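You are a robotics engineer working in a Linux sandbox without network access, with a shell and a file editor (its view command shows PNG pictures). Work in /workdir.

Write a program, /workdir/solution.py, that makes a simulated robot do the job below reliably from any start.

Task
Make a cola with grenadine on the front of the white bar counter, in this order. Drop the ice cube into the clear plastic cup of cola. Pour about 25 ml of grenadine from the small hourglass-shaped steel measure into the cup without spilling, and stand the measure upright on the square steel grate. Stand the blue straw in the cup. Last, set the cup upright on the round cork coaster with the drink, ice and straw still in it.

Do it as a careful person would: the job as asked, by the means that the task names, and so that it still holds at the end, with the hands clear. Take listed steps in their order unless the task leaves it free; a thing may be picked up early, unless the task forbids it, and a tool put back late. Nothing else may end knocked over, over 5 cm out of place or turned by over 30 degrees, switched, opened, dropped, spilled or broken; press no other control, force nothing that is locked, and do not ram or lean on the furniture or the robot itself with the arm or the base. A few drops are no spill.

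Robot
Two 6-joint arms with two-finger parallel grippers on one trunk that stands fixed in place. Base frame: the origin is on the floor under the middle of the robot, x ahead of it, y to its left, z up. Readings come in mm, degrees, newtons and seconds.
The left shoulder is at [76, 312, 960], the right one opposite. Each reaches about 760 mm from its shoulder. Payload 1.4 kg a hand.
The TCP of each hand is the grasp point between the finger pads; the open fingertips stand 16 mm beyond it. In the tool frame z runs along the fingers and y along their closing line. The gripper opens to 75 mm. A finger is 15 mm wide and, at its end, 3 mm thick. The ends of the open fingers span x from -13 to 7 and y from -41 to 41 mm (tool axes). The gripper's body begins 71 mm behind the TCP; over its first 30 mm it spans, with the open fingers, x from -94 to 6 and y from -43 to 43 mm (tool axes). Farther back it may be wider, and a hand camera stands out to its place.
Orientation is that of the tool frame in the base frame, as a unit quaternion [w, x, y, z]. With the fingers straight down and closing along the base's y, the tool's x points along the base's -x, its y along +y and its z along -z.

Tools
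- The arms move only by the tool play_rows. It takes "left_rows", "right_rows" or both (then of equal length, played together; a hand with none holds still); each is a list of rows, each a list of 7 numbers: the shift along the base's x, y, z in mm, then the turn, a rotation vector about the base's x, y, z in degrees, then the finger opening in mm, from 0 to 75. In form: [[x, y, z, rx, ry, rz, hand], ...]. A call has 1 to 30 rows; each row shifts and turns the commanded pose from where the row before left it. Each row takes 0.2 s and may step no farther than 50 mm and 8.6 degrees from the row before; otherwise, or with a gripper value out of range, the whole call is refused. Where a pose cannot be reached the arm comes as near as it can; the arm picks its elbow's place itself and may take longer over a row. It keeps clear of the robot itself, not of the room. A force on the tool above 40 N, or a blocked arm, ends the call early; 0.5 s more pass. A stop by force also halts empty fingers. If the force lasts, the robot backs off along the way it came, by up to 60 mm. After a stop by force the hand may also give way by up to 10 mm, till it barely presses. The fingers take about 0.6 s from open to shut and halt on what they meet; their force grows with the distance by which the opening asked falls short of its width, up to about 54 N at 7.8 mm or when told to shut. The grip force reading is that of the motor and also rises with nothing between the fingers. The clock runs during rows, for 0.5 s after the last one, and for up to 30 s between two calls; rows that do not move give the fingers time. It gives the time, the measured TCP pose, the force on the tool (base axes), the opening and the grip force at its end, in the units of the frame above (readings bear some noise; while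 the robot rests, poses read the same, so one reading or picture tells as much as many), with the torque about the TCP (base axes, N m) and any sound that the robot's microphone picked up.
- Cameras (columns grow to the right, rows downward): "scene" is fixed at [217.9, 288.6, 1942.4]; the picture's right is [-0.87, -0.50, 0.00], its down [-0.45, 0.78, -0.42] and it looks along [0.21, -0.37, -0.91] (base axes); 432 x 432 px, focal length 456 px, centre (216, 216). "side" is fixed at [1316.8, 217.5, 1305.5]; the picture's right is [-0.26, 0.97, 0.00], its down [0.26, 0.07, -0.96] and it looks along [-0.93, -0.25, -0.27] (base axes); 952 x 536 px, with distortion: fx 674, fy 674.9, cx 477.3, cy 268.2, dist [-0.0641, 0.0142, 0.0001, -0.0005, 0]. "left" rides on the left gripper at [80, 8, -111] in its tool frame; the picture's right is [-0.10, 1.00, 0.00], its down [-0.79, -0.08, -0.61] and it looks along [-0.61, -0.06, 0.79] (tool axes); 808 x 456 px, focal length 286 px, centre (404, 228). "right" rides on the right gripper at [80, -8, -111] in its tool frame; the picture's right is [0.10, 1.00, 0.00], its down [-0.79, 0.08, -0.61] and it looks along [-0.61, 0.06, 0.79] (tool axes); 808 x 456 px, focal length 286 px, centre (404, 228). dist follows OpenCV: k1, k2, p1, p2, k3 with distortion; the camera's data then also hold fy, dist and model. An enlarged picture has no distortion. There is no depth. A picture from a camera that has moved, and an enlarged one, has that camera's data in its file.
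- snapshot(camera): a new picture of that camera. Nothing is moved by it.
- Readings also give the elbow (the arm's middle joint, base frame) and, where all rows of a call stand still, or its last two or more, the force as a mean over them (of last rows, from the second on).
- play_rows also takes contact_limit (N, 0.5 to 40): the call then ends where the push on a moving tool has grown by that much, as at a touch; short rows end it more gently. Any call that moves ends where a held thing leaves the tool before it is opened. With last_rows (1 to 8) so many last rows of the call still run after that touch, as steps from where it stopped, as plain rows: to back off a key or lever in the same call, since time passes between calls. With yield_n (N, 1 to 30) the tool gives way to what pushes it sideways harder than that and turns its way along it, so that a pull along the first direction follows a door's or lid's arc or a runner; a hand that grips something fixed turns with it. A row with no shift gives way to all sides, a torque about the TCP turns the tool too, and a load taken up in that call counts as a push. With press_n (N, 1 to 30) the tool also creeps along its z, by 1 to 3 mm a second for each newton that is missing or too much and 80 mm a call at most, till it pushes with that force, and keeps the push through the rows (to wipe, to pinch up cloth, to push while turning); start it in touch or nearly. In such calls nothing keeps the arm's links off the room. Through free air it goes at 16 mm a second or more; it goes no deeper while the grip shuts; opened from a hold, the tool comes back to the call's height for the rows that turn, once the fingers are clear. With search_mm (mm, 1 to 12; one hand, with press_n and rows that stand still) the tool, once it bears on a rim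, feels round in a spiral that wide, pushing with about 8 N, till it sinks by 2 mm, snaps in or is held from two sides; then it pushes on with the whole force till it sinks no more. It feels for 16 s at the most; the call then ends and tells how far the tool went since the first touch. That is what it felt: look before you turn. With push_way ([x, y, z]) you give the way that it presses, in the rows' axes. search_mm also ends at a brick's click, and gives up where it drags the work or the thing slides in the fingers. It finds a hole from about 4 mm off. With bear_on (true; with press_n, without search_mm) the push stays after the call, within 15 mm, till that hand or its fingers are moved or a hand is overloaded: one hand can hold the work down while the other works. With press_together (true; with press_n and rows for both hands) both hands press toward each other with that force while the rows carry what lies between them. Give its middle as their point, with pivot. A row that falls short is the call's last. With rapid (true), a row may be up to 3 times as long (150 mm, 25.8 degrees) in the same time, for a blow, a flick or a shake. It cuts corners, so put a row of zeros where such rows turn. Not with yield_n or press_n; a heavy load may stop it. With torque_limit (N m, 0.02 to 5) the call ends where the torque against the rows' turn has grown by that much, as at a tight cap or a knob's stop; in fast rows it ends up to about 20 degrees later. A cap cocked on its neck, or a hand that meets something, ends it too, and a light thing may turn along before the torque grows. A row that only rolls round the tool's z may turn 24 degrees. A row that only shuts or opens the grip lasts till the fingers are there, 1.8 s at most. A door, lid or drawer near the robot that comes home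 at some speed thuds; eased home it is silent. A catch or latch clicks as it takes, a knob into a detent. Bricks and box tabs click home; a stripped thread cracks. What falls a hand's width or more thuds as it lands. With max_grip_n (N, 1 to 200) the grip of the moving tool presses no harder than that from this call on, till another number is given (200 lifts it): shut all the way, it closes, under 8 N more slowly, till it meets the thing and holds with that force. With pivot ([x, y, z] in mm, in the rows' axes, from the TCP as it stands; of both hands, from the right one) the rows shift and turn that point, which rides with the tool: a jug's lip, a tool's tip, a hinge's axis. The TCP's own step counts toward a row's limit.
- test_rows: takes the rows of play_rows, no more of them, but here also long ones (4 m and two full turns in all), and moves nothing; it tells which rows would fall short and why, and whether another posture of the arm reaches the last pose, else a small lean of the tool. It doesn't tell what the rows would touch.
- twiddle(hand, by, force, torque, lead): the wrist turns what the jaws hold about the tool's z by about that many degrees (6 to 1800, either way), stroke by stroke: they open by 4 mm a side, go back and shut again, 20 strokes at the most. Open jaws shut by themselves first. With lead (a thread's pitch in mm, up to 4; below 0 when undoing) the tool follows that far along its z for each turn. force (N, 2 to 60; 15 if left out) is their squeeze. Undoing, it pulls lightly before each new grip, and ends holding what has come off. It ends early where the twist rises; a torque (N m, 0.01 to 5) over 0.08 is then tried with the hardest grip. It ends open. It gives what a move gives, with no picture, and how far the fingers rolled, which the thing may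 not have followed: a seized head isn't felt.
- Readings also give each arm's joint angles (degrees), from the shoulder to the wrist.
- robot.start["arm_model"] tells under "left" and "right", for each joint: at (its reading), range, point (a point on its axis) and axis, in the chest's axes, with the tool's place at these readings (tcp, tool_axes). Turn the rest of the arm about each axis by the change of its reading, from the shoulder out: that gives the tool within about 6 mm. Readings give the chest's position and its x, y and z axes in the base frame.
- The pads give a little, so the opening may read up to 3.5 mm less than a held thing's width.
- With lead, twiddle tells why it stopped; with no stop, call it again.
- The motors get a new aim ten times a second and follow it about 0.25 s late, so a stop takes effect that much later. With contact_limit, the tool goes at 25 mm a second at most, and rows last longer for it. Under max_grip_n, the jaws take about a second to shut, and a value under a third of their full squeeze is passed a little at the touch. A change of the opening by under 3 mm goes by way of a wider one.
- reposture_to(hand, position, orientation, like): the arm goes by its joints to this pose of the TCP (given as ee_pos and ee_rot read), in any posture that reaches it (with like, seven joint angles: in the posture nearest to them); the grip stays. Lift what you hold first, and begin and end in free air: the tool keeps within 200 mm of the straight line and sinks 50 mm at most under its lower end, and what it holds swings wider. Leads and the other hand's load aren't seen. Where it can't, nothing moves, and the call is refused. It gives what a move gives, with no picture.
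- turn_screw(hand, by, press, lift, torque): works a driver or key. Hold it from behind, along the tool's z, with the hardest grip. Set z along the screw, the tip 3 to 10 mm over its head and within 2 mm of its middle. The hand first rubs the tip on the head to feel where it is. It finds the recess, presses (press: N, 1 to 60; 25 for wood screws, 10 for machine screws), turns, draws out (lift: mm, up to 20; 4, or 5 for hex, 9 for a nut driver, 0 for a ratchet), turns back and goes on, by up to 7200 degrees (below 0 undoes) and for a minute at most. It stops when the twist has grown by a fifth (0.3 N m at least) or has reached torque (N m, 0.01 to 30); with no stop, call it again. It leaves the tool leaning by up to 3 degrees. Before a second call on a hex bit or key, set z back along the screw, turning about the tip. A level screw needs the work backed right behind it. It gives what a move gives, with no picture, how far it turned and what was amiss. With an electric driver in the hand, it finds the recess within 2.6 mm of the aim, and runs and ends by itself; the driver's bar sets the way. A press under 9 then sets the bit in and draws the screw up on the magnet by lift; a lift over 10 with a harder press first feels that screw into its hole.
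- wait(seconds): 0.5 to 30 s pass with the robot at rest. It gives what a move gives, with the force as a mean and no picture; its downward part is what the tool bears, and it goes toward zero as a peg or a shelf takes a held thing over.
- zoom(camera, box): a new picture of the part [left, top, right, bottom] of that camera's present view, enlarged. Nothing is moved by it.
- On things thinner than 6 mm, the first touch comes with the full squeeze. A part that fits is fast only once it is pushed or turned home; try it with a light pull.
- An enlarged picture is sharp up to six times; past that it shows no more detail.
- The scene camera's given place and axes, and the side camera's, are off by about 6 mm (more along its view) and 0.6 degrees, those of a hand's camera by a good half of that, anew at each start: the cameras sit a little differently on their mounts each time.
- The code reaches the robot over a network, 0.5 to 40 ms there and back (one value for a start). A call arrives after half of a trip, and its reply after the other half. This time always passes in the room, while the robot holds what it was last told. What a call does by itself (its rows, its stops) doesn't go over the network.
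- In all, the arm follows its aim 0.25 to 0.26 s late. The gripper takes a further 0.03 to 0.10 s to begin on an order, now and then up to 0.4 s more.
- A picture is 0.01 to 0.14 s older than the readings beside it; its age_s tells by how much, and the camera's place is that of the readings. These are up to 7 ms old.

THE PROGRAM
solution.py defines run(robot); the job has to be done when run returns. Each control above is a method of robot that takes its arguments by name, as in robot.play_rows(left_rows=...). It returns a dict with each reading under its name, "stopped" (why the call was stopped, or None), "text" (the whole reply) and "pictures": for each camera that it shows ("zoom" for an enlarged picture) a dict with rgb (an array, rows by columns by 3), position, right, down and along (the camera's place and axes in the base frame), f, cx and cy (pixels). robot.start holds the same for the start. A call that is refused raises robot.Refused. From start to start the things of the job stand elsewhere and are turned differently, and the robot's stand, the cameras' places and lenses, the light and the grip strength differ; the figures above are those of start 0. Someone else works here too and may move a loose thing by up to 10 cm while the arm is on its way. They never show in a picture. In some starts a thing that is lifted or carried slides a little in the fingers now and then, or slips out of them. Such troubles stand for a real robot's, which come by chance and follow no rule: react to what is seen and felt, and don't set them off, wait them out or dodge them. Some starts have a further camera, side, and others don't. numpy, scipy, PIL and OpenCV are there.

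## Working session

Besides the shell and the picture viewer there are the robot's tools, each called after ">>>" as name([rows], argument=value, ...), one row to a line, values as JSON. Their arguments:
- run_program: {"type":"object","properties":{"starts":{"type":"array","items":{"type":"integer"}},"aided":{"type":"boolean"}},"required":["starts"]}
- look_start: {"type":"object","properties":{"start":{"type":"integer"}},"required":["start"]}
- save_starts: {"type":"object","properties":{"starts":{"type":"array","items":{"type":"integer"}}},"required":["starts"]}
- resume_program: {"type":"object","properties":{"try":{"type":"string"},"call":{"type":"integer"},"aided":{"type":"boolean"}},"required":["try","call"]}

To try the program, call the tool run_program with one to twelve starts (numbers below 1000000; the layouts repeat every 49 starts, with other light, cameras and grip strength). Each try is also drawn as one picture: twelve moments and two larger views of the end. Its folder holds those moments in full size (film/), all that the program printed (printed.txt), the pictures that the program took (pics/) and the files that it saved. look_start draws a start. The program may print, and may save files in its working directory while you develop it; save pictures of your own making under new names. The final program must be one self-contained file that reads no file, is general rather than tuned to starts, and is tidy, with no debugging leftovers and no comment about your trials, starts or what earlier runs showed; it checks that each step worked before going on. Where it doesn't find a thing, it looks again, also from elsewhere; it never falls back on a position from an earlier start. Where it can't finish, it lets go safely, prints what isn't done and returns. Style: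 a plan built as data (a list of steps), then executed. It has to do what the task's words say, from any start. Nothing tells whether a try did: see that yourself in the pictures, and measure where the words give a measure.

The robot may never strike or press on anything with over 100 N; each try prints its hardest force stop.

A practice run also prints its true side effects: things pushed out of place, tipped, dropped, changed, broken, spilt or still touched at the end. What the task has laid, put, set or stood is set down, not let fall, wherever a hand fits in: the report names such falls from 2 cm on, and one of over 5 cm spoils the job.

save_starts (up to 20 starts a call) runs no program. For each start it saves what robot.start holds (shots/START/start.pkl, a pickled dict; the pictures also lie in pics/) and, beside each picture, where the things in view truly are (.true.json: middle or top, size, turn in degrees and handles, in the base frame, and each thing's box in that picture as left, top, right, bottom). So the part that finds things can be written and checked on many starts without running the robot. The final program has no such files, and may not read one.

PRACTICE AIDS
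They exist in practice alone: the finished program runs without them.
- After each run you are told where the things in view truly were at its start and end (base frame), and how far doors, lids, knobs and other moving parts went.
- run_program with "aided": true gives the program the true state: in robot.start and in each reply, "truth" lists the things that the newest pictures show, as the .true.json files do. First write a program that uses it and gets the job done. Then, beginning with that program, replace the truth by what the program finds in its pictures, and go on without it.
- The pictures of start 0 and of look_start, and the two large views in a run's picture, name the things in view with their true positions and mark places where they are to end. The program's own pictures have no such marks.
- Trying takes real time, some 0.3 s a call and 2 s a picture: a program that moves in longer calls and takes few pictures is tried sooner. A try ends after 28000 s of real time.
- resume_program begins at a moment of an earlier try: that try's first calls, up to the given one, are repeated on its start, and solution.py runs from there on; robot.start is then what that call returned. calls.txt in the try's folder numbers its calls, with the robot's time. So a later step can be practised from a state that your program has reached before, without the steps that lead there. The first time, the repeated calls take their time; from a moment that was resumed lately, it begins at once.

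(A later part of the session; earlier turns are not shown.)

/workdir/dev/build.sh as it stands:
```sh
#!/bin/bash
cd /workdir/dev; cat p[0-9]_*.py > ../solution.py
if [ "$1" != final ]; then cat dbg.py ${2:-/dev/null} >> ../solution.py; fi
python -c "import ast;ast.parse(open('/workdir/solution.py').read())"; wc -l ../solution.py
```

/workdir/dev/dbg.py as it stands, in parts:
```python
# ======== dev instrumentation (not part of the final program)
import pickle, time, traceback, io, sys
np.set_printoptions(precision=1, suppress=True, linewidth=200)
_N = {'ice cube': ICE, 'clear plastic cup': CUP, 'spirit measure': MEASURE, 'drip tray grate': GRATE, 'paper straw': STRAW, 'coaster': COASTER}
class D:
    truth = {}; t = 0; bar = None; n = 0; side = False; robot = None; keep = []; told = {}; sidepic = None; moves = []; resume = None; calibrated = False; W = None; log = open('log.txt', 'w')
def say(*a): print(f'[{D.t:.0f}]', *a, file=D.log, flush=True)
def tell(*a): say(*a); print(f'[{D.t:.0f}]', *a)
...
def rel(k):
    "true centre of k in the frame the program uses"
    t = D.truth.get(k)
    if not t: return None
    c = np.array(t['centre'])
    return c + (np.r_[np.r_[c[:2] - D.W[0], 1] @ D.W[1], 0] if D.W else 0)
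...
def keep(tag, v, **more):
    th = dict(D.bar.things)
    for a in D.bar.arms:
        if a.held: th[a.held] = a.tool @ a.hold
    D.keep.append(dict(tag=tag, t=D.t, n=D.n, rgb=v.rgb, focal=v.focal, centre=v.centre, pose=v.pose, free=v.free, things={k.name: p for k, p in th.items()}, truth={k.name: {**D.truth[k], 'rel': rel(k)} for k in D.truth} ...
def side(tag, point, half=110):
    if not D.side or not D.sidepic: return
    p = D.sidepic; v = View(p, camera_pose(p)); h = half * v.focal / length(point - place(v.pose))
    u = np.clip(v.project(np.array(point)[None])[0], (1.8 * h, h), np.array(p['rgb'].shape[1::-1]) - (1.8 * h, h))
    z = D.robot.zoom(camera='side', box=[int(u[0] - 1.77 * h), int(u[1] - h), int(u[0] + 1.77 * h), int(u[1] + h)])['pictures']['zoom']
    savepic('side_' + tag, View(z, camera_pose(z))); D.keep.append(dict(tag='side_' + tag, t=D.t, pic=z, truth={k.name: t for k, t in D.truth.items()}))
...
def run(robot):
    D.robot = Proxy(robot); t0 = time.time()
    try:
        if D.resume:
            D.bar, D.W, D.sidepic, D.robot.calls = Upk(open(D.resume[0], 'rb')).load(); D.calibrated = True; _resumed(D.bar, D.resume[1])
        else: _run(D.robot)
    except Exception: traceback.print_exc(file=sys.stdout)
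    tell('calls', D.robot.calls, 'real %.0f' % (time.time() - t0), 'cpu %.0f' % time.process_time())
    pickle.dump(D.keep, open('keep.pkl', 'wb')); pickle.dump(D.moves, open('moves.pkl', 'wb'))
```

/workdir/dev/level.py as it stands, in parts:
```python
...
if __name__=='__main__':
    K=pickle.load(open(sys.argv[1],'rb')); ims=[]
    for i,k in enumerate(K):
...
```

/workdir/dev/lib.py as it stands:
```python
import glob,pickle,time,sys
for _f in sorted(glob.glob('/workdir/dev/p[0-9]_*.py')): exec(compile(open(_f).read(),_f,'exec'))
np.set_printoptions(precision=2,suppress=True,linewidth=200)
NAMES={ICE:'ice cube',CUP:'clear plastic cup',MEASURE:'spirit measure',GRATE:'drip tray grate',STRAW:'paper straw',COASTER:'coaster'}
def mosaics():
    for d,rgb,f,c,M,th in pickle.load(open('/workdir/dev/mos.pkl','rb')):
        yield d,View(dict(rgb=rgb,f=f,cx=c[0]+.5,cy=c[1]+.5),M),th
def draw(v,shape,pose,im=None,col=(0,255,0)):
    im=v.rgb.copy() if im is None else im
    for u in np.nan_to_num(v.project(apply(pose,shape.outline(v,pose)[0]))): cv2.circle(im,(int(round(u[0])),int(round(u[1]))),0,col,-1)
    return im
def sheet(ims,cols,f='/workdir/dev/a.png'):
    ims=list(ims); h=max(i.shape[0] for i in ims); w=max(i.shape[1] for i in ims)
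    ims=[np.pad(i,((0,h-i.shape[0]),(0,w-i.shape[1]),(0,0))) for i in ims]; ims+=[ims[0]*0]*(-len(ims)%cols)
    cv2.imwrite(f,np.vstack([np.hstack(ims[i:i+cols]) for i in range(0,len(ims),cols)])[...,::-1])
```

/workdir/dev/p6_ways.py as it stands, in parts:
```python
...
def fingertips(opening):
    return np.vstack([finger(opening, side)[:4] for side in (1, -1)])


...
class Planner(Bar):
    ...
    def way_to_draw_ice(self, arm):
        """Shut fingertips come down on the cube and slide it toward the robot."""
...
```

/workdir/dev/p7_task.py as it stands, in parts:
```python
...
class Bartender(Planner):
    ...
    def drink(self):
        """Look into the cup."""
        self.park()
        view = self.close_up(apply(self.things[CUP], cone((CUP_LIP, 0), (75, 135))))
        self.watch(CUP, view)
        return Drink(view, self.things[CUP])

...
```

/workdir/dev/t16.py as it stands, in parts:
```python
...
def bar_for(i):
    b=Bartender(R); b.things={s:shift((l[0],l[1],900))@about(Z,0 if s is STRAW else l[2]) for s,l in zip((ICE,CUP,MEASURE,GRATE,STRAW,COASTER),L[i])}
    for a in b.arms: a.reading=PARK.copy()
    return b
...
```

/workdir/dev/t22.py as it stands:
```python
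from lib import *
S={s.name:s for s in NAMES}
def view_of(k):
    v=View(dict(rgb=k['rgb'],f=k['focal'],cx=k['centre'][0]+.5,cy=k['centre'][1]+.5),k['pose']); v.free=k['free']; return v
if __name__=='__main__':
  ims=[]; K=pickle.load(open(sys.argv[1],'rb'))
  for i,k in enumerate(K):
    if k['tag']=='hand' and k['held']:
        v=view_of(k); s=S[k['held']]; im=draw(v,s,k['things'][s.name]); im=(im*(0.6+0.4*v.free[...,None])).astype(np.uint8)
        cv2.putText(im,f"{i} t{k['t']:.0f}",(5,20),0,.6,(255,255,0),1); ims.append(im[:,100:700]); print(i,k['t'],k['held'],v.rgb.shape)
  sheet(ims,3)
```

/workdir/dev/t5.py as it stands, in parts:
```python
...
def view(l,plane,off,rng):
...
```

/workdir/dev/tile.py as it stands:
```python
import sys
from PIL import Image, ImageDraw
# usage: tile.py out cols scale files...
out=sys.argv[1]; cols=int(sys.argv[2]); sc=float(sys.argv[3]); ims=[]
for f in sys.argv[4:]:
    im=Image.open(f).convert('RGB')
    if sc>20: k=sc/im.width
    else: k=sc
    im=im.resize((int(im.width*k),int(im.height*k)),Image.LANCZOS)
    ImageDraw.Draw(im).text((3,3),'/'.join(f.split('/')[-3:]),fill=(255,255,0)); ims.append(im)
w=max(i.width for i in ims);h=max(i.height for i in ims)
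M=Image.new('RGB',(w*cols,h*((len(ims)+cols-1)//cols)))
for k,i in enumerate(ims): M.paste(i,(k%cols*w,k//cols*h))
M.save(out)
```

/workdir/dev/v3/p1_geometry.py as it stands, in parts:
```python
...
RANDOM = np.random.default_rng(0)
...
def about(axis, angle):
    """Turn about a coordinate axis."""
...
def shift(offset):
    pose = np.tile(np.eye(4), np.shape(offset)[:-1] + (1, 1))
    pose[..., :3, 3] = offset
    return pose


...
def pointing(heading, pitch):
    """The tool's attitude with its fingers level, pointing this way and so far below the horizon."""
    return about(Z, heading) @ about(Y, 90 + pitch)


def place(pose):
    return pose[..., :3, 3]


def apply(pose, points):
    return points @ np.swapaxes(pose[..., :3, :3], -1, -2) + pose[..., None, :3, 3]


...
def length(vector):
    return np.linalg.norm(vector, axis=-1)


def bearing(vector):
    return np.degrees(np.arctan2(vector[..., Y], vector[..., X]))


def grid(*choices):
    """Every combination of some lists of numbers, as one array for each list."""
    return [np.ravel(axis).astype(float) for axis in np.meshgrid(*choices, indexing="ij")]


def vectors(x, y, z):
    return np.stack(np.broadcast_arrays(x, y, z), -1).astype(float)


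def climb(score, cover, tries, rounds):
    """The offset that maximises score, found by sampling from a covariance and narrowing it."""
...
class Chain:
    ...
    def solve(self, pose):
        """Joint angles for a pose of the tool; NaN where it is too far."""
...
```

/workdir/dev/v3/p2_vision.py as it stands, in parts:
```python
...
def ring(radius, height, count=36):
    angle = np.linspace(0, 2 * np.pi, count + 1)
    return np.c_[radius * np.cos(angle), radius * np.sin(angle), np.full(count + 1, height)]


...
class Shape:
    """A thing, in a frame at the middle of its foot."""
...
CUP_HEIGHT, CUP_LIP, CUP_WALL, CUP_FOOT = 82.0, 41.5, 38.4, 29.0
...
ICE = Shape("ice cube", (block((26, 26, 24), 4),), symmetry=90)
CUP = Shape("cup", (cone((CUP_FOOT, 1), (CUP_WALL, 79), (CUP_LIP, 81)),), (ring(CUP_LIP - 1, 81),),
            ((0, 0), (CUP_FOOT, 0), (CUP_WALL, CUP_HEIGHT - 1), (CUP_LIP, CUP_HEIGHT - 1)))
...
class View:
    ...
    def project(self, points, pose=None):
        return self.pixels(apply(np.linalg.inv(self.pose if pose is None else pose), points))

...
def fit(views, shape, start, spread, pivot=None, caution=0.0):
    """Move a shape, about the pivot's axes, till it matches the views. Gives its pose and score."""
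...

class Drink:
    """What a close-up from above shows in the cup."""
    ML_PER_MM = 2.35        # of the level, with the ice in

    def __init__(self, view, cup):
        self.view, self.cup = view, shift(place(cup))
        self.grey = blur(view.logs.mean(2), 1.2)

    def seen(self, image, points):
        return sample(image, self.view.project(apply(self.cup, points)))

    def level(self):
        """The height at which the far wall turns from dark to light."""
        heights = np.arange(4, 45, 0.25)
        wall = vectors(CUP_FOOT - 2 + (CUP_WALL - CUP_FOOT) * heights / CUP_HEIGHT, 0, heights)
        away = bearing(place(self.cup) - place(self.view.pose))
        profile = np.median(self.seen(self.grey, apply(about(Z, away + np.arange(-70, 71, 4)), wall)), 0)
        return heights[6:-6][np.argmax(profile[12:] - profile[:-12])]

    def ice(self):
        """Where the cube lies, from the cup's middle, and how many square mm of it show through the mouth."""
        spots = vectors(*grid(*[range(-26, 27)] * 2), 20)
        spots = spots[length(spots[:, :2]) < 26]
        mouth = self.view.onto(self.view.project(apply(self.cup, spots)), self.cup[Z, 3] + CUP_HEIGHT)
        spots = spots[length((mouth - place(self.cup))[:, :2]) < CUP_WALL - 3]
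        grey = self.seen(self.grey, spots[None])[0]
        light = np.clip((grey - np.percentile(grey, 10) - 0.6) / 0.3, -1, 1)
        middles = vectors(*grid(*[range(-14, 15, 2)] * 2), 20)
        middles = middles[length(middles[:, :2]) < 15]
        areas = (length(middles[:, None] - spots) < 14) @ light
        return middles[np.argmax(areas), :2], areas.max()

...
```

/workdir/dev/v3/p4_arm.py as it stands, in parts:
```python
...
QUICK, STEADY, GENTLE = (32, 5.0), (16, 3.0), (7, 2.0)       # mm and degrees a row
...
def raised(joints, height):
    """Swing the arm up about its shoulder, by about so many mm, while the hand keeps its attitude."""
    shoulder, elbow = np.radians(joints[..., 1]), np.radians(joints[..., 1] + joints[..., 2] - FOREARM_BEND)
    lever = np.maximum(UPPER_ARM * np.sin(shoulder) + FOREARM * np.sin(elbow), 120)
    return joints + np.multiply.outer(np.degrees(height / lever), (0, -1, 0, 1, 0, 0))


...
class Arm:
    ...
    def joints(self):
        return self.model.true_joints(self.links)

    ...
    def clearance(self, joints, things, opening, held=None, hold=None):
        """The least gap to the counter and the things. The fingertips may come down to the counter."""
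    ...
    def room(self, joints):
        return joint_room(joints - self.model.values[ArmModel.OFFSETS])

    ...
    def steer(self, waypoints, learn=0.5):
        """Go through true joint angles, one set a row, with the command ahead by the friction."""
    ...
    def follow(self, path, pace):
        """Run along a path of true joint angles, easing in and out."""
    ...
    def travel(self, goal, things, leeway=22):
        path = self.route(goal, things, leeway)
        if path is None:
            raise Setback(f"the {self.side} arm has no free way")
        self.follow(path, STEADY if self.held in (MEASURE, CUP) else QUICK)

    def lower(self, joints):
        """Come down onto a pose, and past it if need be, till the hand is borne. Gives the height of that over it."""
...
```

View /workdir/dev/a.png

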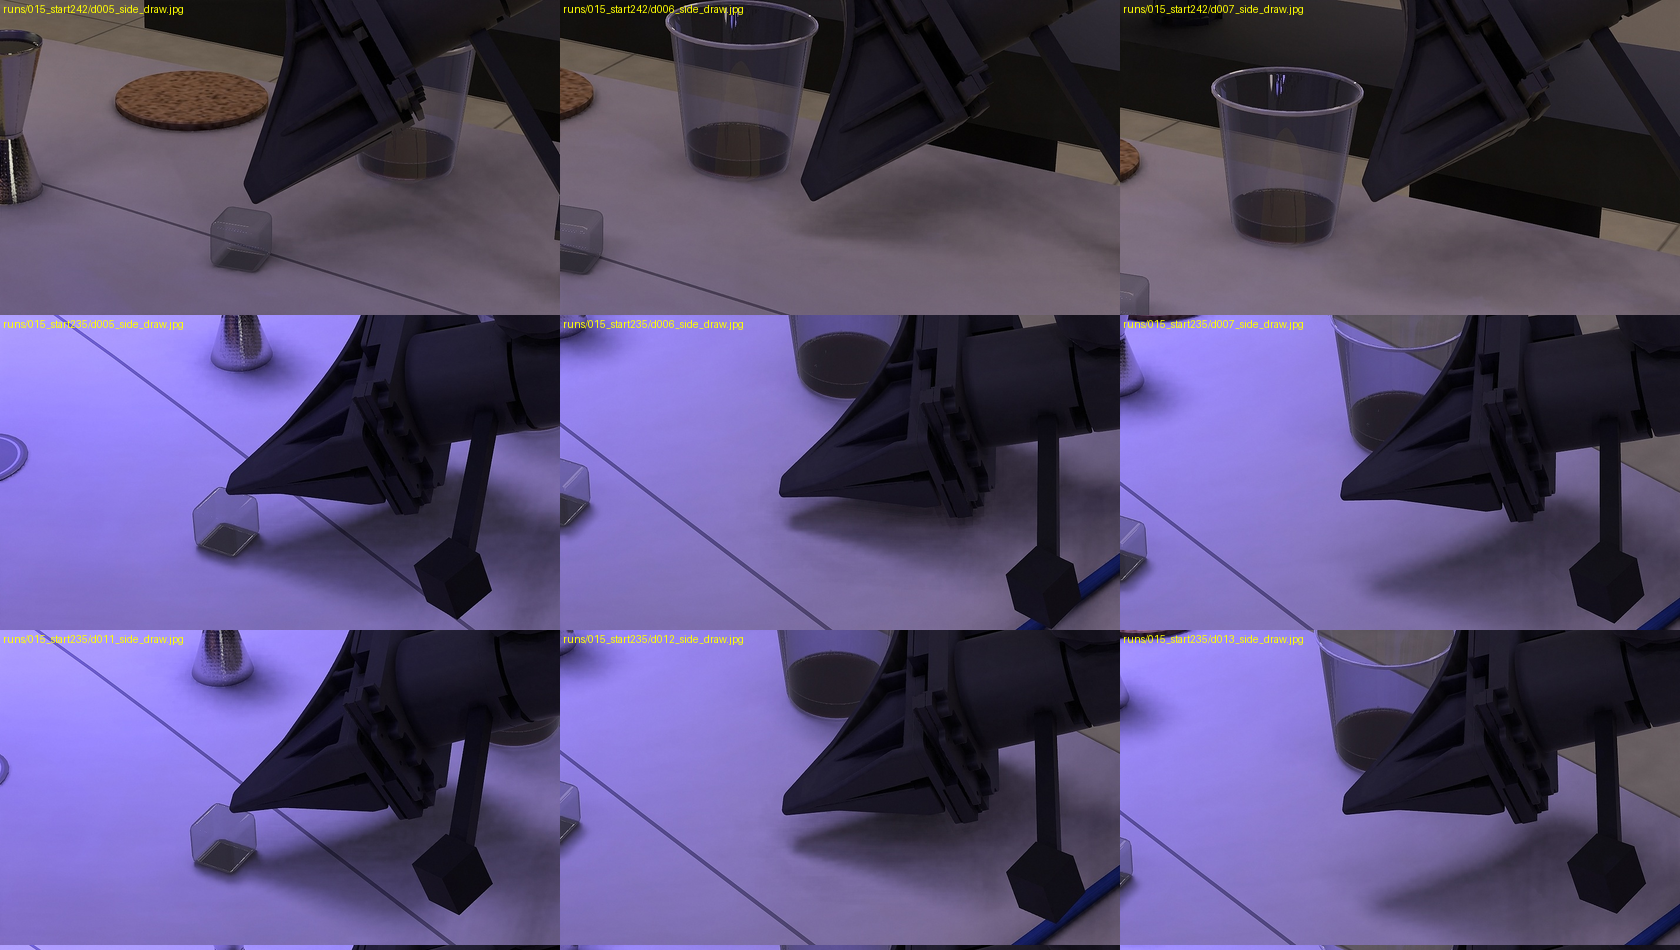

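```bash
cd /workdir/dev; python - <<'E'
s=open('dbg.py').read()
s=s.replace("class D:\n","class Keep:\n    def append(s, x):\n        with open('keep.pkl', 'ab') as f: pickle.dump(x, f)\nclass D:\n").replace("keep = []; told","keep = Keep(); told")
s=s.replace("pickle.dump(D.keep, open('keep.pkl', 'wb')); ","")
s=s.replace("'cpu %.0f' % time.process_time())","'cpu %.0f' % time.process_time(), 'MB', resource.getrusage(0).ru_maxrss // 1024)").replace("import pickle, time,","import resource, faulthandler, pickle, time,")
s=s.replace("def say(*a)","faulthandler.enable(D.log)\ndef say(*a)",1)
open('dbg.py','w').write(s)
s=open('lib.py').read()
s+='''def kept(path):
    f=open(path,'rb'); out=[]
    while f.peek(1):
        x=pickle.load(f); out+=x if isinstance(x,list) else [x]
    return out
'''
open('lib.py','w').write(s)
s=open('level.py').read().replace("pickle.load(open(sys.argv[1],'rb'))","kept(sys.argv[1])"); open('level.py','w').write(s)
E
grep CHECKPOINT ../runs/015_start242/log.txt
cat > x3.py <<'E'
D.side = True
D.resume = ('/workdir/runs/015_start242/state_3.pkl', 3)
def _resumed(b, i):
    arm = b.arms[0]
    def note(tag):
        side(tag, place(arm.tool), 50); r = D.robot.wait(seconds=0.5)
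        tell(tag, 'tool', place(arm.tool), 'F', r['left_contact_force'], 'ice', D.truth[ICE]['centre'], D.truth[ICE]['yaw'], D.truth[ICE]['tilt'])
    for depth in (8, 16, 28):
        arm.opening = 0
        way = b.way_to_draw_ice(arm); arm.travel(way.joints[0], b.things); note('above')
        height = arm.lower(way.joints[1]); note('lowered')
        for share in (0, 0.1, 0.2, 0.35):
            q = way.joints[1] + share * (way.joints[2] - way.joints[1])
            q0 = way.joints[1] + max(0, share - 0.05) * (way.joints[2] - way.joints[1])
            arm.steer(raised(np.array([q0, q]), height - depth), learn=0); note(f'd{depth} s{share}')
        arm.droop = np.zeros(6); arm.follow(raised(arm.joints, np.array([15, 30])), GENTLE)
        b.things[ICE][:2, 3] = rel(ICE)[:2]
E
./build.sh dev x3.py
```

```text
[79] CHECKPOINT 3 call 38
1764 ../solution.py
```

>>> resume_program(try="015_start242", call=38, aided=true)

```text
start 242: the program ran to its end; ended at 141 s after 70 calls; force stops 0; side effects: none; picture: runs/016_start242/film.png
truly, at the start (base frame, mm): ice cube middle [720.0, 53.0, 912.0], turned 13.0 degrees; clear plastic cup middle [563.0, 64.0, 941.0], turned -27.0 degrees; spirit measure middle [720.0, -104.0, 944.0], turned -140.0 degrees; drip tray grate middle [700.0, -319.0, 907.0], turned 155.0 degrees; paper straw middle [580.0, 320.0, 904.0], turned -90.0 degrees; cup lane top [563.0, 64.0, 904.0], turned -27.0 degrees; coaster middle [548.0, -100.0, 903.0], turned -144.0 degrees
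truly, at the end (base frame, mm): ice cube middle [708.0, 59.0, 912.0], turned 12.0 degrees; clear plastic cup middle [563.0, 64.0, 941.0], turned -27.0 degrees; spirit measure middle [720.0, -104.0, 944.0], turned -140.0 degrees; drip tray grate middle [700.0, -319.0, 907.0], turned 155.0 degrees; paper straw middle [580.0, 320.0, 904.0], turned -90.0 degrees; cup lane top [563.0, 64.0, 904.0], turned -27.0 degrees; coaster middle [548.0, -100.0, 903.0], turned -144.0 degrees
[88] above tool [694.2  63.2 959.3] F [-1.0, 0.8, 0.4] ice [720.0, 53.0, 912.0] 13.0 0
[94] lowered tool [704.2  61.  937.4] F [1.2, -0.2, 2.0] ice [720.0, 53.0, 912.0] 13.0 0
[96] d8 s0 tool [705.1  60.6 936.9] F [-2.8, 0.9, 0.1] ice [720.0, 53.0, 912.0] 13.0 0
[98] d8 s0.1 tool [700.9  61.8 937.6] F [5.7, -2.6, -0.1] ice [720.0, 53.0, 912.0] 13.0 0
[100] d8 s0.2 tool [698.4  66.7 937. ] F [8.7, -2.6, 0.4] ice [720.0, 53.0, 912.0] 13.0 0
[102] d8 s0.35 tool [693.6  70.  937.1] F [5.8, -2.3, -0.2] ice [720.0, 53.0, 912.0] 13.0 0
[107] above tool [693.5  64.2 959.2] F [-9.6, 2.3, -1.3] ice [720.0, 53.0, 912.0] 13.0 0
[113] lowered tool [704.   62.3 937.4] F [-4.5, 0.7, 1.2] ice [720.0, 53.0, 912.0] 13.0 0
[115] d16 s0 tool [707.1  59.3 936.8] F [-7.7, 2.2, 2.1] ice [720.0, 53.0, 912.0] 13.0 0
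[117] d16 s0.1 tool [705.7  61.8 937.4] F [10.0, -2.6, 0.3] ice [720.0, 53.0, 912.0] 13.0 0
[119] d16 s0.2 tool [703.4  65.5 937.1] F [3.4, -1.1, 0.1] ice [720.0, 53.0, 912.0] 13.0 0
[121] d16 s0.35 tool [698.6  67.7 936.6] F [7.9, -2.8, 1.7] ice [720.0, 53.0, 912.0] 13.0 0
[125] above tool [693.3  62.3 957. ] F [-9.0, 1.9, -1.2] ice [720.0, 53.0, 912.0] 13.0 0
[131] lowered tool [703.9  61.  937.2] F [-8.2, 2.5, 0.2] ice [720.0, 53.0, 912.0] 13.0 0
[133] d28 s0 tool [714.5  58.5 934.7] F [-4.6, 0.5, 2.6] ice [720.0, 53.0, 912.0] 13.0 0
[135] d28 s0.1 tool [712.   60.6 934.6] F [8.9, -3.3, 0.8] ice [715.0, 54.0, 912.0] 12.0 0
[137] d28 s0.2 tool [708.3  61.9 934.7] F [6.9, -1.6, 0.9] ice [712.0, 56.0, 912.0] 12.0 0
[139] d28 s0.35 tool [705.1  65.8 933.9] F [6.5, -2.2, 1.8] ice [709.0, 59.0, 912.0] 12.0 0
[141] calls 108 real 129 cpu 2 MB 134
```

```bash
cd /workdir/dev; cat > t35.py <<'E'
from t16 import *
b=bar_for(39); arm=b.arms[1]
print(arm.chain.root)
# max reach of the lowest tip corner at a given height, with the slope of the finger's underside
for z in (921,915,906):
  print('z',z)
  for pitch in (12,15,18,21,24,28,32,36,42):
    row=[]
    for roll in (0,20,35,50,65,80,90):
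        heading,r=grid(range(-30,31,3),range(680,800,2))
        tools=pointing(heading,pitch)@about(Z,roll+0*heading)
        ends=fingertips(0); tips=apply(tools,ends); k=tips[...,Z].argmin(1); low=tips[np.arange(len(k)),k]
        tools[:,:3,3]=arm.chain.root*(1,1,0)+vectors(r,0,z)-low
        q=arm.chain.solve(tools); ok=arm.room(q)>1
        g=np.full(len(q),-9.); g[ok]=arm.clearance(q[ok],{},0); ok&=g>4
        row.append(int(r[ok].max()) if ok.any() else 0)
    print(pitch,row)
E
python t35.py
```

```text
[  60.  -300.1  960.1]
z 921
12 [0, 0, 0, 0, 0, 0, 0]
15 [0, 0, 0, 0, 0, 782, 782]
18 [0, 0, 0, 0, 770, 776, 778]
21 [0, 0, 0, 0, 762, 770, 772]
24 [0, 0, 0, 746, 754, 762, 764]
28 [0, 0, 726, 734, 742, 752, 754]
32 [702, 706, 710, 720, 728, 738, 742]
36 [686, 688, 694, 704, 714, 724, 732]
42 [0, 0, 0, 0, 690, 702, 706]
z 915
12 [0, 0, 0, 0, 0, 0, 0]
15 [0, 0, 0, 0, 0, 0, 0]
18 [0, 0, 0, 0, 770, 776, 778]
21 [0, 0, 0, 0, 764, 770, 772]
24 [0, 0, 0, 748, 756, 764, 766]
28 [0, 0, 0, 734, 744, 752, 756]
32 [0, 706, 712, 720, 730, 740, 744]
36 [688, 690, 696, 706, 716, 726, 734]
42 [0, 0, 0, 680, 692, 704, 708]
z 906
12 [0, 0, 0, 0, 0, 0, 0]
15 [0, 0, 0, 0, 0, 0, 0]
18 [0, 0, 0, 0, 0, 0, 0]
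21 [0, 0, 0, 0, 0, 772, 0]
24 [0, 0, 0, 0, 756, 764, 766]
28 [0, 0, 0, 736, 746, 754, 756]
32 [0, 0, 714, 722, 732, 742, 746]
36 [690, 692, 698, 708, 718, 728, 736]
42 [0, 0, 0, 684, 694, 706, 710]
```

```bash
cd /workdir/runs; for s in 230 229 212 234 226; do echo "--- $s"; awk '/pick ice/{f=1} f{print} /== drop/{exit}' 015_start$s/log.txt | grep -v "^\[[0-9]*\] find\|sight\|mosaic" | cut -c1-220 | head -32; done
```

```text
--- 230
[140] pick ice cube left pitch 40 [-6.1  0.  18.6]
[149] fit scene 0.90 [ 0.  -0.   0.   0.   0.  -0.6] ice cube est-true [-1.2 -1.9  0. ] tilt 0/0 pic [21]
[149] fit hand 0.37 [-5.6  1.5 -0.   0.   0.  -0.3] ice cube est-true [-6.8 -0.4 -0. ] tilt 0/0 pic [22]
[153] fit scene 0.86 [ 0.2 -0.  -0.   0.   0.   0.9] ice cube est-true [-0.5 -2.  -0. ] tilt 0/0 pic [23]
[153] fit hand 0.46 [-2.8  0.3 -0.   0.   0.  -0.7] ice cube est-true [-3.3 -1.8 -0. ] tilt 0/0 pic [24]
[160] settle [-0.  -0.4  0.2] -> [-0.  -0.4  0.2] 0
[163] grip 0 left 25.9 tcp [706.7 324.6 918.7] shifted [ 1.2  0.4 -0.2] q [ -6.  53.  53.  21.  75. -14.]
[165] picked call 106 ice cube est-true [ 1.  -2.6  0.2] tilt 0/0
[165] SETBACK the left arm has no free way
[176] fit scene 0.72 [-1.4 -0.8  0.   0.   0.   0. ] cup est-true [-1.  -1.5 -0.5] tilt 0/0 pic [28]
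[176] fit hand 0.50 [ 3.8 -0.5  0.   0.   0.   0. ] cup est-true [ 2.9 -2.  -0.5] tilt 0/0 pic [29]
[180] CHECKPOINT bring_ice_cup call 120
[180] brought ice cube est-true [ 2.7 -2.5  5.6] tilt 25/20 cost 7.0
[180] settle [-0.1 -1.6 -1.3] -> [-0.1 -1.6 -1.3] 0
[184] grip 38 left 37.5 tcp [522.3 292.6 983.7] shifted [ 0.1 -0.  -0.3] q [ 0. 26. 72. 52. 90. -3.]
[189] fit scene 0.72 [-2.4  0.8  0.   0.   0.   0. ] cup est-true [ 0.4 -1.2 -0.5] tilt 0/0 pic [30]
[189] level 14.25 pic 31
[189] ice (array([-4.,  2.]), np.float32(606.8271)) [ -4.   2. -25.]
[189] == drop the ice cube into the cup True real 265
--- 229
[298] pick ice cube left pitch 36 [-6.5  0.  23.1]
[308] fit scene 0.82 [-0.   0.   0.   0.   0.  -0.2] ice cube est-true [-1.5 -0.9  0. ] tilt 0/0 pic [59]
[308] fit hand 0.41 [-5.4 -0.7  0.   0.   0.   0.1] ice cube est-true [-6.8 -1.6  0. ] tilt 0/0 pic [60]
[312] fit scene 0.78 [ 1.   0.2 -0.   0.   0.   0.3] ice cube est-true [-2.7 -0.3 -0. ] tilt 0/0 pic [61]
[312] fit hand 0.54 [-7.7 -0.1 -0.   0.   0.  -4.8] ice cube est-true [-10.4  -0.4  -0. ] tilt 0/0 pic [62]
[314] settle [-1.2 -1.   1.2] -> [-1.2 -1.   1.2] 0
[318]   MOVED ice cube [8. 0. 0.] tilt 0 hands [15, 941] call 243
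[318] grip 0 left 25.4 tcp [708.7 188.3 922.2] shifted [ 0.4  0.5 -2.1] q [ 12.  63.  36.  30. 105.  12.]
[321] picked call 245 ice cube est-true [-10.8  -0.2   1.3] tilt 0/0
[321] SETBACK the left arm has no free way
[321] SETBACK the left arm has no free way
[321] == drop the ice cube into the cup False real 677
--- 212
[140] pick ice cube left pitch 36 [-6.5  0.  23.1]
[150] fit scene 0.86 [-0.   0.  -0.   0.   0.  -0.1] ice cube est-true [-3.3 -0.6 -0. ] tilt 0/0 pic [21]
[150] fit hand 0.67 [-2.6  3.2  0.   0.   0.   1.1] ice cube est-true [-6.   2.5 -0. ] tilt 0/0 pic [22]
[153] fit scene 0.78 [ 0.4 -0.7  0.   0.   0.  -0.1] ice cube est-true [-3. -0. -0.] tilt 0/0 pic [23]
[153] fit hand 0.70 [-2.4  3.5  0.   0.   0.  -0.5] ice cube est-true [-5.4  3.5 -0. ] tilt 0/0 pic [24]
[158] settle [0.4 0.2 0.2] -> [0.4 0.2 0.2] 0
[161] grip 0 left 25.7 tcp [680.3 168.5 918.5] shifted [-0.6 -0.2 -4.7] q [  5.  62.  37.  36.  57. -25.]
[163] picked call 104 ice cube est-true [-2.1  1.  -1.9] tilt 1/1
[166] fit scene 0.60 [-0.5  0.4  0.   0.   0.   0. ] cup est-true [-2.8  1.1 -0.5] tilt 0/0 pic [27]
[166] fit hand 0.55 [ 1.6 -1.9  0.   0.   0.   0. ] cup est-true [-1.2 -0.8 -0.5] tilt 0/0 pic [28]
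[170] CHECKPOINT bring_ice_cup call 108
[170] brought ice cube est-true [-2.2 -0.  -2.1] tilt 9/9 cost 8.7
[173] settle [-0.5  0.6 -2.1] -> [-0.7 -1.1  1.8] 4
[176] grip 38 left 37.6 tcp [581.5 125.9 989.3] shifted [ 0.3 -0.2  0.7] q [18. 33. 69. 33. 90.  3.]
[183] fit scene 0.66 [-1.2  1.5  0.   0.   0.   0. ] cup est-true [-2.8  0.9 -0.5] tilt 0/0 pic [29]
[183] level 15.25 pic 30
[183] ice (array([-2.,  2.]), np.float32(600.5805)) [ -1.   2. -25.]
[183] == drop the ice cube into the cup True real 226
--- 234
[135] pick ice cube right pitch 36 [-6.5  0.  18.1]
[144] fit scene 0.82 [ 0.5  0.1  0.  -0.   0.   3.1] ice cube est-true [-1.  -0.3 -0. ] tilt 0/0 pic [21]
[144] fit hand 0.65 [-1.6 -3.4  0.   0.  -0.  -1.8] ice cube est-true [-2.6 -3.7 -0. ] tilt 0/0 pic [22]
[148] fit scene 0.59 [ 0.3  0.9  0.   0.  -0.  -1.5] ice cube est-true [-0.7 -0.1 -0. ] tilt 0/0 pic [23]
[148] fit hand 0.68 [-0.5 -3.6  0.  -0.   0.   0.5] ice cube est-true [-1.3 -3.7 -0. ] tilt 0/0 pic [24]
[153] settle [1.  0.8 0.1] -> [1.  0.8 0.1] 0
[156] grip 0 right 26.0 tcp [658.9 -90.8 917. ] shifted [-0.2  0.9 -1.2] q [ 13.  64.  33.  38.  54. -37.]
[158] picked call 105 ice cube est-true [ 1.  -1.1  0.4] tilt 0/0
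[162] fit scene 0.03 [-18.   -8.7   0.    0.    0.    0. ] cup est-true [-16.2  -8.8  -0.5] tilt 0/0 pic [27]
[162] fit hand 0.57 [1.4 1.  0.  0.  0.  0. ] cup est-true [ 3.2  0.9 -0.5] tilt 0/0 pic [28]
[166] CHECKPOINT bring_ice_cup call 109
[166] brought ice cube est-true [-0.9 -2.   1.2] tilt 19/19 cost 7.5
[166] settle [ 0.1 -0.8  0.2] -> [ 0.1 -0.8  0.2] 0
[169] grip 38 right 37.6 tcp [549.6 -78.  986.9] shifted [ 0.4 -0.8 -0.9] q [26. 38. 55. 48. 93. -2.]
[176] fit scene 0.69 [-1.5 -1.2  0.   0.   0.   0. ] cup est-true [ 1.6 -0.4 -0.5] tilt 0/0 pic [29]
[176] level 15.5 pic 30
[176] ice (array([ 2., -4.]), np.float32(605.648)) [  2.  -4. -25.]
[176] == drop the ice cube into the cup True real 220
--- 226
[82] pick ice cube left pitch 62 [-3.8  0.  20.4]
[88] fit scene 0.06 [-21.2 -11.4   0.    0.    0.    6. ] ice cube est-true [-23.7  -9.4   0. ] tilt 0/0 pic [9]
[88] fit hand 0.61 [ 0.9 -0.7  0.   0.   0.  -0.1] ice cube est-true [-1.5  1.3  0. ] tilt 0/0 pic [10]
[92]   MOVED ice cube [56. 10.  0.] tilt 0 hands [86, 895] call 48
[92] fit scene 0.00 [-0.4  4.4  0.   0.   0.  -3.6] ice cube est-true [-58.2  -3.5   0. ] tilt 0/0 pic [11]
[92] fit hand 0.03 [17.   1.7  0.   0.   0.  16.1] ice cube est-true [-40.9  -6.1   0. ] tilt 0/0 pic [12]
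[96] fit scene 0.05 [4.3 6.9 0.  0.  0.  0.9] ice cube est-true [-53.6  -0.9   0. ] tilt 0/0 pic [13]
[96] SETBACK the ice cube is not where it was
[104] fit scene 0.89 [-0.3  0.1  0.   0.   0.   0. ] coaster est-true [ 3.5 -2.5 -0. ] tilt 0/0 pic [15]
[104] fit scene 0.71 [ 0.  -0.1  0.   0.   0.   0. ] cup est-true [ 2.5 -1.7 -0.5] tilt 0/0 pic [16]
[104] fit scene 0.76 [-0.  0.  0.  0.  0.  0.] measure est-true [ 1.6 -1.  -0. ] tilt 0/0 pic [17]
[104] fit scene 0.55 [ 4.2 -4.   0.   0.   0.   0.2] grate est-true [ 5.4 -4.5  0. ] tilt 0/0 pic [18]
[104] fit scene 0.93 [-0.1 -0.   0.   0.   0.   0. ] straw est-true [-0.9  2.8 -0.5] tilt 90/90 pic [19]
[104] fit scene 0.83 [-0.4 -0.1  0.   0.   0.  -1.1] ice cube est-true [-2.2  1.9  0. ] tilt 0/0 pic [20]
[104] pick ice cube left pitch 54 [-4.7  0.  20.1]
[113] fit scene 0.13 [ 38.1 -28.    0.    0.    0.  -35.9] ice cube est-true [ 36.5 -25.9   0. ] tilt 0/0 pic [21]
[113] fit hand 0.63 [ 0.4  0.7  0.   0.   0.  -1. ] ice cube est-true [-1.2  2.8  0. ] tilt 0/0 pic [22]
[117] fit scene 0.01 [  0.4 -24.5  -0.    0.    0.  -24.2] ice cube est-true [ -1.2 -21.9  -0. ] tilt 0/0 pic [23]
[117] fit hand 0.60 [-0.2 -1.3  0.   0.   0.  -1.3] ice cube est-true [-1.9  1.2  0. ] tilt 0/0 pic [24]
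[121] settle [-1.   0.   0.9] -> [-1.   0.   0.9] 0
[124] grip 0 left 25.7 tcp [601.4 223.4 919.2] shifted [ 1.4 -1.1 -1.7] q [  4.  48.  54.  50.  69. -31.]
[126] picked call 80 ice cube est-true [-0.8  2.2  0.5] tilt 0/0
[129] fit scene 0.10 [ -0.6 -24.5   0.    0.    0.    0. ] cup est-true [  2.1 -26.4  -0.5] tilt 0/0 pic [27]
[129] fit hand 0.52 [ 1.3 -0.6  0.   0.   0.   0. ] cup est-true [ 4.  -2.5 -0.5] tilt 0/0 pic [28]
[133] CHECKPOINT bring_ice_cup call 84
[133] brought ice cube est-true [1.7 0.7 1.5] tilt 9/9 cost 9.0
[134] settle [ 0.   2.  -1.5] -> [ 0.4 -0.  -1.2] 1
[138] grip 38 left 37.8 tcp [523.3 -15.3 990.9] shifted [-0.3  0.2 -0.3] q [33. 37. 62. 39. 89. -0.]
[145] fit scene 0.67 [-0.3  0.6  0.   0.   0.   0. ] cup est-true [ 2.4 -1.6 -0.5] tilt 0/0 pic [29]
[145] level 15.75 pic 30
[145] ice (array([0., 2.]), np.float32(592.7004)) [  0.   3. -25.]
[145] == drop the ice cube into the cup True real 165
```

```bash
cd /workdir/dev; for s in 212 234 237 207 227 226 230; do echo "--- $s"; python level.py ../runs/015_start$s/keep.pkl side_cup | cut -c1-60 | head -2; grep -E "level|pour m" ../runs/015_start$s/log.txt; done; rm -f a.png; python tile.py a.png 6 280 $(for s in 227 207 212; do ls ../runs/015_start$s/*drink.jpg | head -6; done)
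```

```text
--- 212
28 side_cup fit 0.75 [(14.1, 3.7, 37.6), (36.4, 1.4, 105.9)]
58 side_cup fit 0.78 [(24.4, 4.2, 67.7), (42.2, 1.4, 125.6)]
[85] level 11.25 pic 2
[183] level 15.25 pic 30
[269] pour measure est-true [-1.9 -1.2  0.1] tilt 68/70 41.1
[293] level 26.75 pic 63
--- 234
28 side_cup fit 0.71 [(15.0, 2.4, 40.1), (42.4, 0.7, 126.3)]
46 side_cup fit 0.75 [(25.3, 2.6, 70.5), (32.9, 0.5, 94.4)]
[81] level 11.0 pic 2
[176] level 15.5 pic 30
[217] pour measure est-true [ 0.8 -0.4  2.3] tilt 67/69 41.3
[246] level 26.75 pic 51
--- 237
16 side_cup fit 0.82 [(6.0, 46.9, 15.5), (13.0, 2.7, 34.5)]
33 side_cup fit 0.83 [(6.0, 46.9, 15.5), (23.7, 3.1, 65.6)]
[79] level 12.5 pic 2
[117] level 16.5 pic 18
[152] pour measure est-true [-0.8  0.   1.3] tilt 67/67 42.2
[174] level 28.0 pic 38
--- 207
29 side_cup fit 0.79 [(14.7, 2.4, 39.3), (25.2, 1.0, 70.2)]
46 side_cup fit 0.79 [(25.3, 2.7, 70.5), (36.5, 1.1, 106.3)]
[87] level 13.25 pic 2
[160] level 18.25 pic 31
[192] pour measure est-true [-1.6  0.6 -1.1] tilt 68/69 41.8
[218] level 31.5 pic 51
--- 227
16 side_cup fit 0.72 [(14.0, 4.5, 37.3), (33.7, 0.9, 97.0)]
48 side_cup fit 0.72 [(24.8, 4.8, 69.0), (43.4, 0.3, 129.8)]
[85] level 14.0 pic 2
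[122] level 19.25 pic 18
[205] pour measure est-true [1.5 0.1 0.5] tilt 68/68 40.2
[231] level 25.25 pic 51
[231] level 28.5 pic 54
--- 226
28 side_cup fit 0.78 [(38.5, 1.7, 113.0), (15.0, 1.4, 40.1)]
45 side_cup fit 0.80 [(24.9, 1.5, 69.3), (35.3, 1.3, 102.3)]
[82] level 12.25 pic 2
[145] level 15.75 pic 30
[182] pour measure est-true [ 2.1 -3.9  3.2] tilt 67/68 40.2
[207] level 27.25 pic 50
--- 230
29 side_cup fit 0.69 [(14.3, 3.1, 38.1), (34.9, 0.8, 101.0)]
46 side_cup fit 0.71 [(24.9, 3.3, 69.3), (37.1, 0.7, 108.3)]
[86] level 10.5 pic 2
[189] level 14.25 pic 31
[224] pour measure est-true [ 4.5 -2.8 -1.5] tilt 67/69 40.4
[249] level 25.75 pic 51
```

View /workdir/dev/a.png

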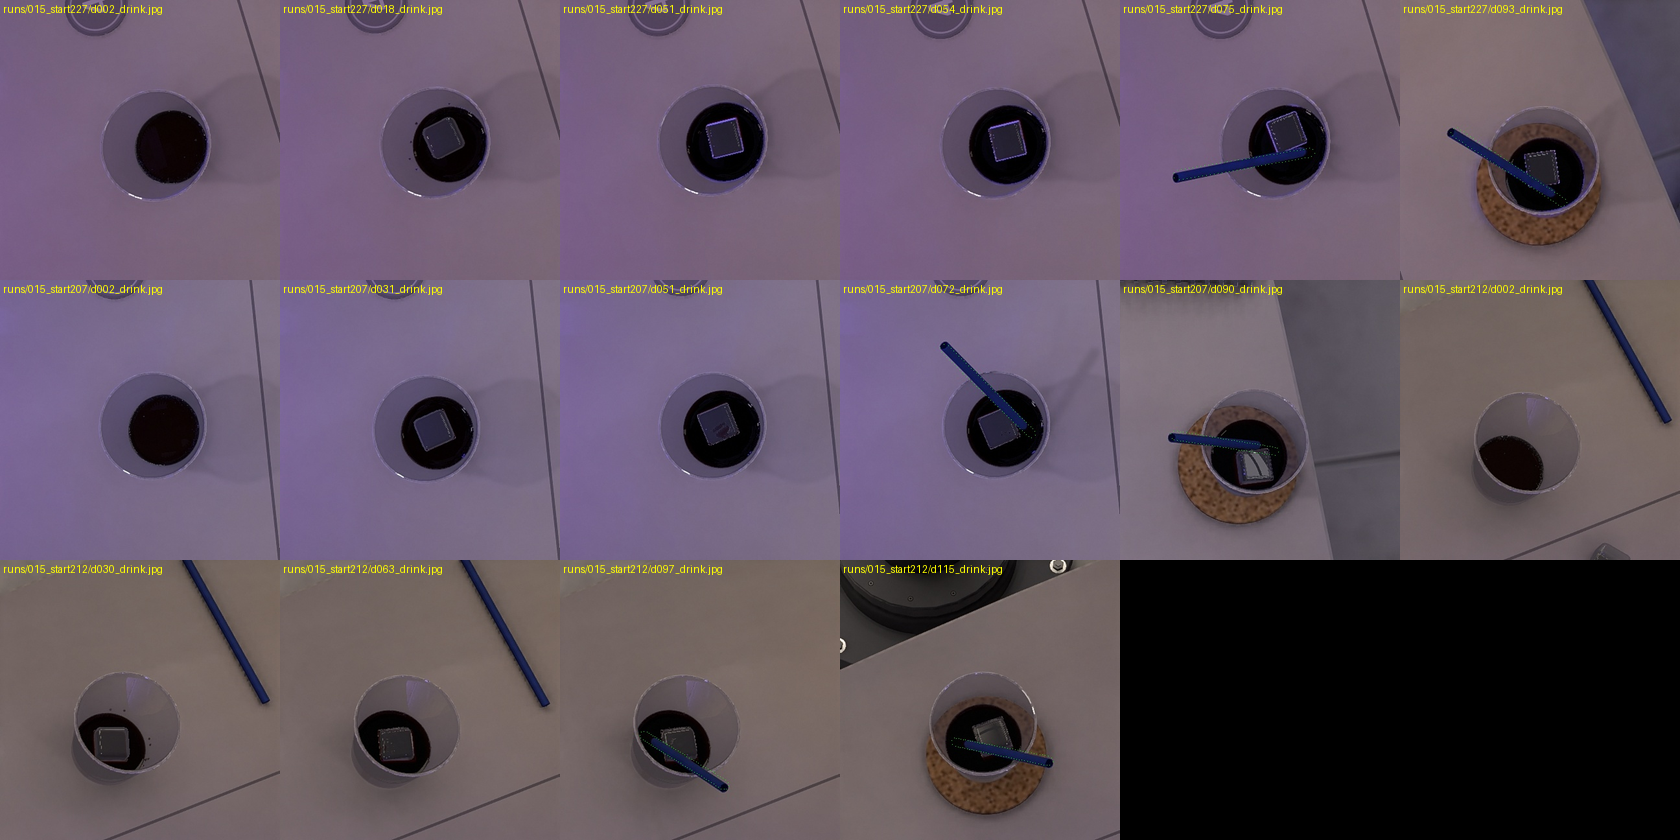

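```bash
cd /workdir/dev; python - <<'E'
s=open('p2_vision.py').read()
old=s[s.index("    def level(self):"):s.index("    def ice(self):")]
new='''    def level(self):
        """The height of the surface that best explains the outline of the dark drink."""
        ways, flare = ring(1, 0, 72), (CUP_WALL - CUP_FOOT) / CUP_HEIGHT
        eye = place(self.view.pose) - place(self.cup)
        by_surface = ways @ eye - CUP_FOOT < flare * eye[Z]     # elsewhere the foot makes the outline

        def contrast(values):
            heights = np.where(by_surface, 22 + values[:, 2:], 4)
            middles, radii = vectors(values[:, :1], values[:, 1:2], heights), CUP_FOOT - 2 + flare * heights
            inner, outer = (self.seen(self.grey, middles + ways * (radii + step)[..., None]) for step in (-0.8, 0.8))
            return np.tanh(outer - inner).mean(1)

        return 22 + climb(contrast, np.diag([1.0, 1, 64]), 1500, 7)[0][Z]

'''
s=s.replace(old,new).replace("\n\n\n\nclass Drink","\n\n\nclass Drink")
open('p2_vision.py','w').write(s)
E
cat > t36.py <<'E'
from t22 import *
import re
for r in sys.argv[1:]:
    log=open(f'../runs/{r}/log.txt').read(); K=kept(f'../runs/{r}/keep.pkl'); out=[]
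    for t,l,n in re.findall(r'\[(\d+)\] level (\S+) pic (\d+)',log):
        k=[k for k in K if k['tag']=='scene' and k['n']<int(n)][-1]; v=view_of(k); cup=k['things']['cup']
        cup,_=fit([v],CUP,cup,(3,3,0,0,0,0)); e=place(v.pose)-place(cup)
        out.append([Drink(v,shift((*RANDOM.normal(0,.7,2),0))@cup).level() for _ in range(4)])
    out=np.array(out); print(r,'t %.2f'%(length(e[:2])/e[2]),out.mean(1),'sd',out.std(1),'ice',out.mean(1)[1:2]-out.mean(1)[0],'dose',(out.mean(1)[2:]-out.mean(1)[1:2])*2.35)
E
python t36.py 014_start16 014_start50 015_start{212,234,237,207,227,226,230}
```

```text
014_start16 t 0.15 [11.66 17.29 29.83] sd [0.01 0.01 0.03] ice [5.63] dose [29.46]
014_start50 t 0.48 [14.43 18.78 28.82] sd [0.02 0.01 0.01] ice [4.36] dose [23.58]
015_start212 t 0.39 [10.66 10.17 23.47] sd [0.01 0.01 0.01] ice [-0.49] dose [31.27]
015_start234 t 0.32 [15.11 19.72 31.33] sd [0.01 0.01 0.01] ice [4.61] dose [27.27]
015_start237 t 0.23 [ 7.13 10.6  22.31] sd [0.01 0.01 0.01] ice [3.47] dose [27.52]
015_start207 t 0.14 [14.18 19.68 33.05] sd [0.01 0.01 0.01] ice [5.51] dose [31.41]
015_start227 t 0.18 [12.92 19.37 27.63 28.25] sd [0.01 0.   0.07 0.02] ice [6.45] dose [19.4  20.85]
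015_start226 t 0.36 [11.22 16.02 28.28] sd [0.01 0.01 0.02] ice [4.8] dose [28.82]
015_start230 t 0.35 [15.79 19.49 30.9 ] sd [0.06 0.01 0.  ] ice [3.71] dose [26.81]
```

```bash
cd /workdir/dev; cat > t37.py <<'E'
from t22 import *
import re
def old(s):
    heights = np.arange(4, 45, 0.25)
    wall = vectors(CUP_FOOT - 2 + (CUP_WALL - CUP_FOOT) * heights / CUP_HEIGHT, 0, heights)
    away = bearing(place(s.cup) - place(s.view.pose))
    profile = np.median(s.seen(s.grey, apply(about(Z, away + np.arange(-70, 71, 4)), wall)), 0)
    return heights[6:-6][np.argmax(profile[12:] - profile[:-12])]
def cen(s,span=70):
    heights = np.arange(0, 50, 0.25)
    wall = vectors(CUP_FOOT - 2 + (CUP_WALL - CUP_FOOT) * heights / CUP_HEIGHT, 0, heights)
    away = bearing(place(s.cup) - place(s.view.pose))
    profile = np.median(np.exp(s.seen(s.grey, apply(about(Z, away + np.arange(-span, span+1, 4)), wall))), 0)
    return heights[np.argmax(profile>(profile[:8].mean()+profile[-20:].mean())/2)]
LIPS={'outer':Shape('lip',(),(ring(41.5,81,72),)),'both':Shape('lip',(),(ring(41.5,81,72),ring(38.6,81,72)))}
data=[]
for r in sys.argv[1:]:
    log=open(f'../runs/{r}/log.txt').read(); K=kept(f'../runs/{r}/keep.pkl'); res={}
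    for t,l,n in re.findall(r'\[(\d+)\] level (\S+) pic (\d+)',log):
        k=[k for k in K if k['tag']=='scene' and k['n']<int(n)][-1]; v=view_of(k); cup=k['things']['cup']; data.append((r,k))
        cup,_=fit([v],CUP,cup,(3,3,0,0,0,0))
        res.setdefault('cup',[]).append(old(Drink(v,cup))); res.setdefault('cupc',[]).append(cen(Drink(v,cup))); res.setdefault('cupw',[]).append(cen(Drink(v,cup),100))
        for name,L in LIPS.items():
            c,sc=fit([v],L,cup,(.7,.7,0,0,0,0)); res.setdefault(name,[]).append(cen(Drink(v,c)))
    print(r,*[f"{n} {v[0]:.1f} {v[1]-v[0]:.1f} {(np.array(v[2:])-v[1])*2.35}" for n,v in res.items()],sep=' | ')
pickle.dump(data,open('levels.pkl','wb'))
E
python t37.py 014_start16 014_start50 015_start{212,234,237,207,227,226,230}; python - <<'E'
exec(open('/workdir/dev/t22.py').read().split('if __name__')[0])
D=pickle.load(open('/workdir/dev/levels.pkl','rb')); ims=[]
for r,k in D:
    if r[-3:] in('227','207'):
        v=view_of(k); u=v.project(place(k['things']['cup'])[None]+(0,0,50))[0].astype(int); ims.append(cv2.resize((255*(v.rgb[u[1]-105:u[1]+105,u[0]-105:u[0]+105]/255)**.6).astype(np.uint8),None,fx=2,fy=2,interpolation=cv2.INTER_CUBIC))
sheet(ims,4)
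E
```

```text
014_start16 | cup 14.2 4.5 [22.91] | cupc 14.8 5.8 [23.5] | cupw 14.8 5.8 [24.09] | outer 14.8 5.8 [25.26] | both 13.8 4.8 [26.44]
014_start50 | cup 11.8 3.8 [22.32] | cupc 12.5 4.2 [22.32] | cupw 12.2 5.2 [20.56] | outer 14.8 3.2 [24.09] | both 13.5 4.0 [23.5]
015_start212 | cup 11.2 4.0 [27.03] | cupc 12.0 4.5 [26.44] | cupw 12.0 4.2 [27.03] | outer 14.5 4.8 [26.44] | both 14.5 4.5 [24.68]
015_start234 | cup 11.0 4.5 [26.44] | cupc 12.0 4.8 [25.85] | cupw 12.8 4.8 [25.85] | outer 13.5 5.2 [25.85] | both 12.2 5.5 [25.85]
015_start237 | cup 12.8 3.5 [27.61] | cupc 14.0 4.2 [27.03] | cupw 14.2 4.2 [27.61] | outer 15.2 4.0 [27.61] | both 13.8 4.8 [27.03]
015_start207 | cup 13.5 4.8 [30.55] | cupc 15.8 5.2 [28.79] | cupw 15.5 5.8 [28.79] | outer 15.0 6.0 [24.09] | both 11.8 4.2 [27.03]
015_start227 | cup 13.8 5.2 [14.69 22.32] | cupc 15.8 4.8 [14.69 22.32] | cupw 15.8 4.8 [15.28 22.32] | outer 13.5 3.8 [25.26 25.85] | both 11.8 5.5 [23.5  24.09]
015_start226 | cup 12.2 3.8 [27.03] | cupc 12.8 4.5 [26.44] | cupw 13.2 4.2 [27.61] | outer 14.8 5.0 [25.26] | both 13.2 6.2 [24.68]
015_start230 | cup 10.2 3.8 [27.61] | cupc 11.8 3.8 [27.03] | cupw 12.2 3.8 [27.61] | outer 13.0 4.2 [26.44] | both 12.5 4.5 [26.44]
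```

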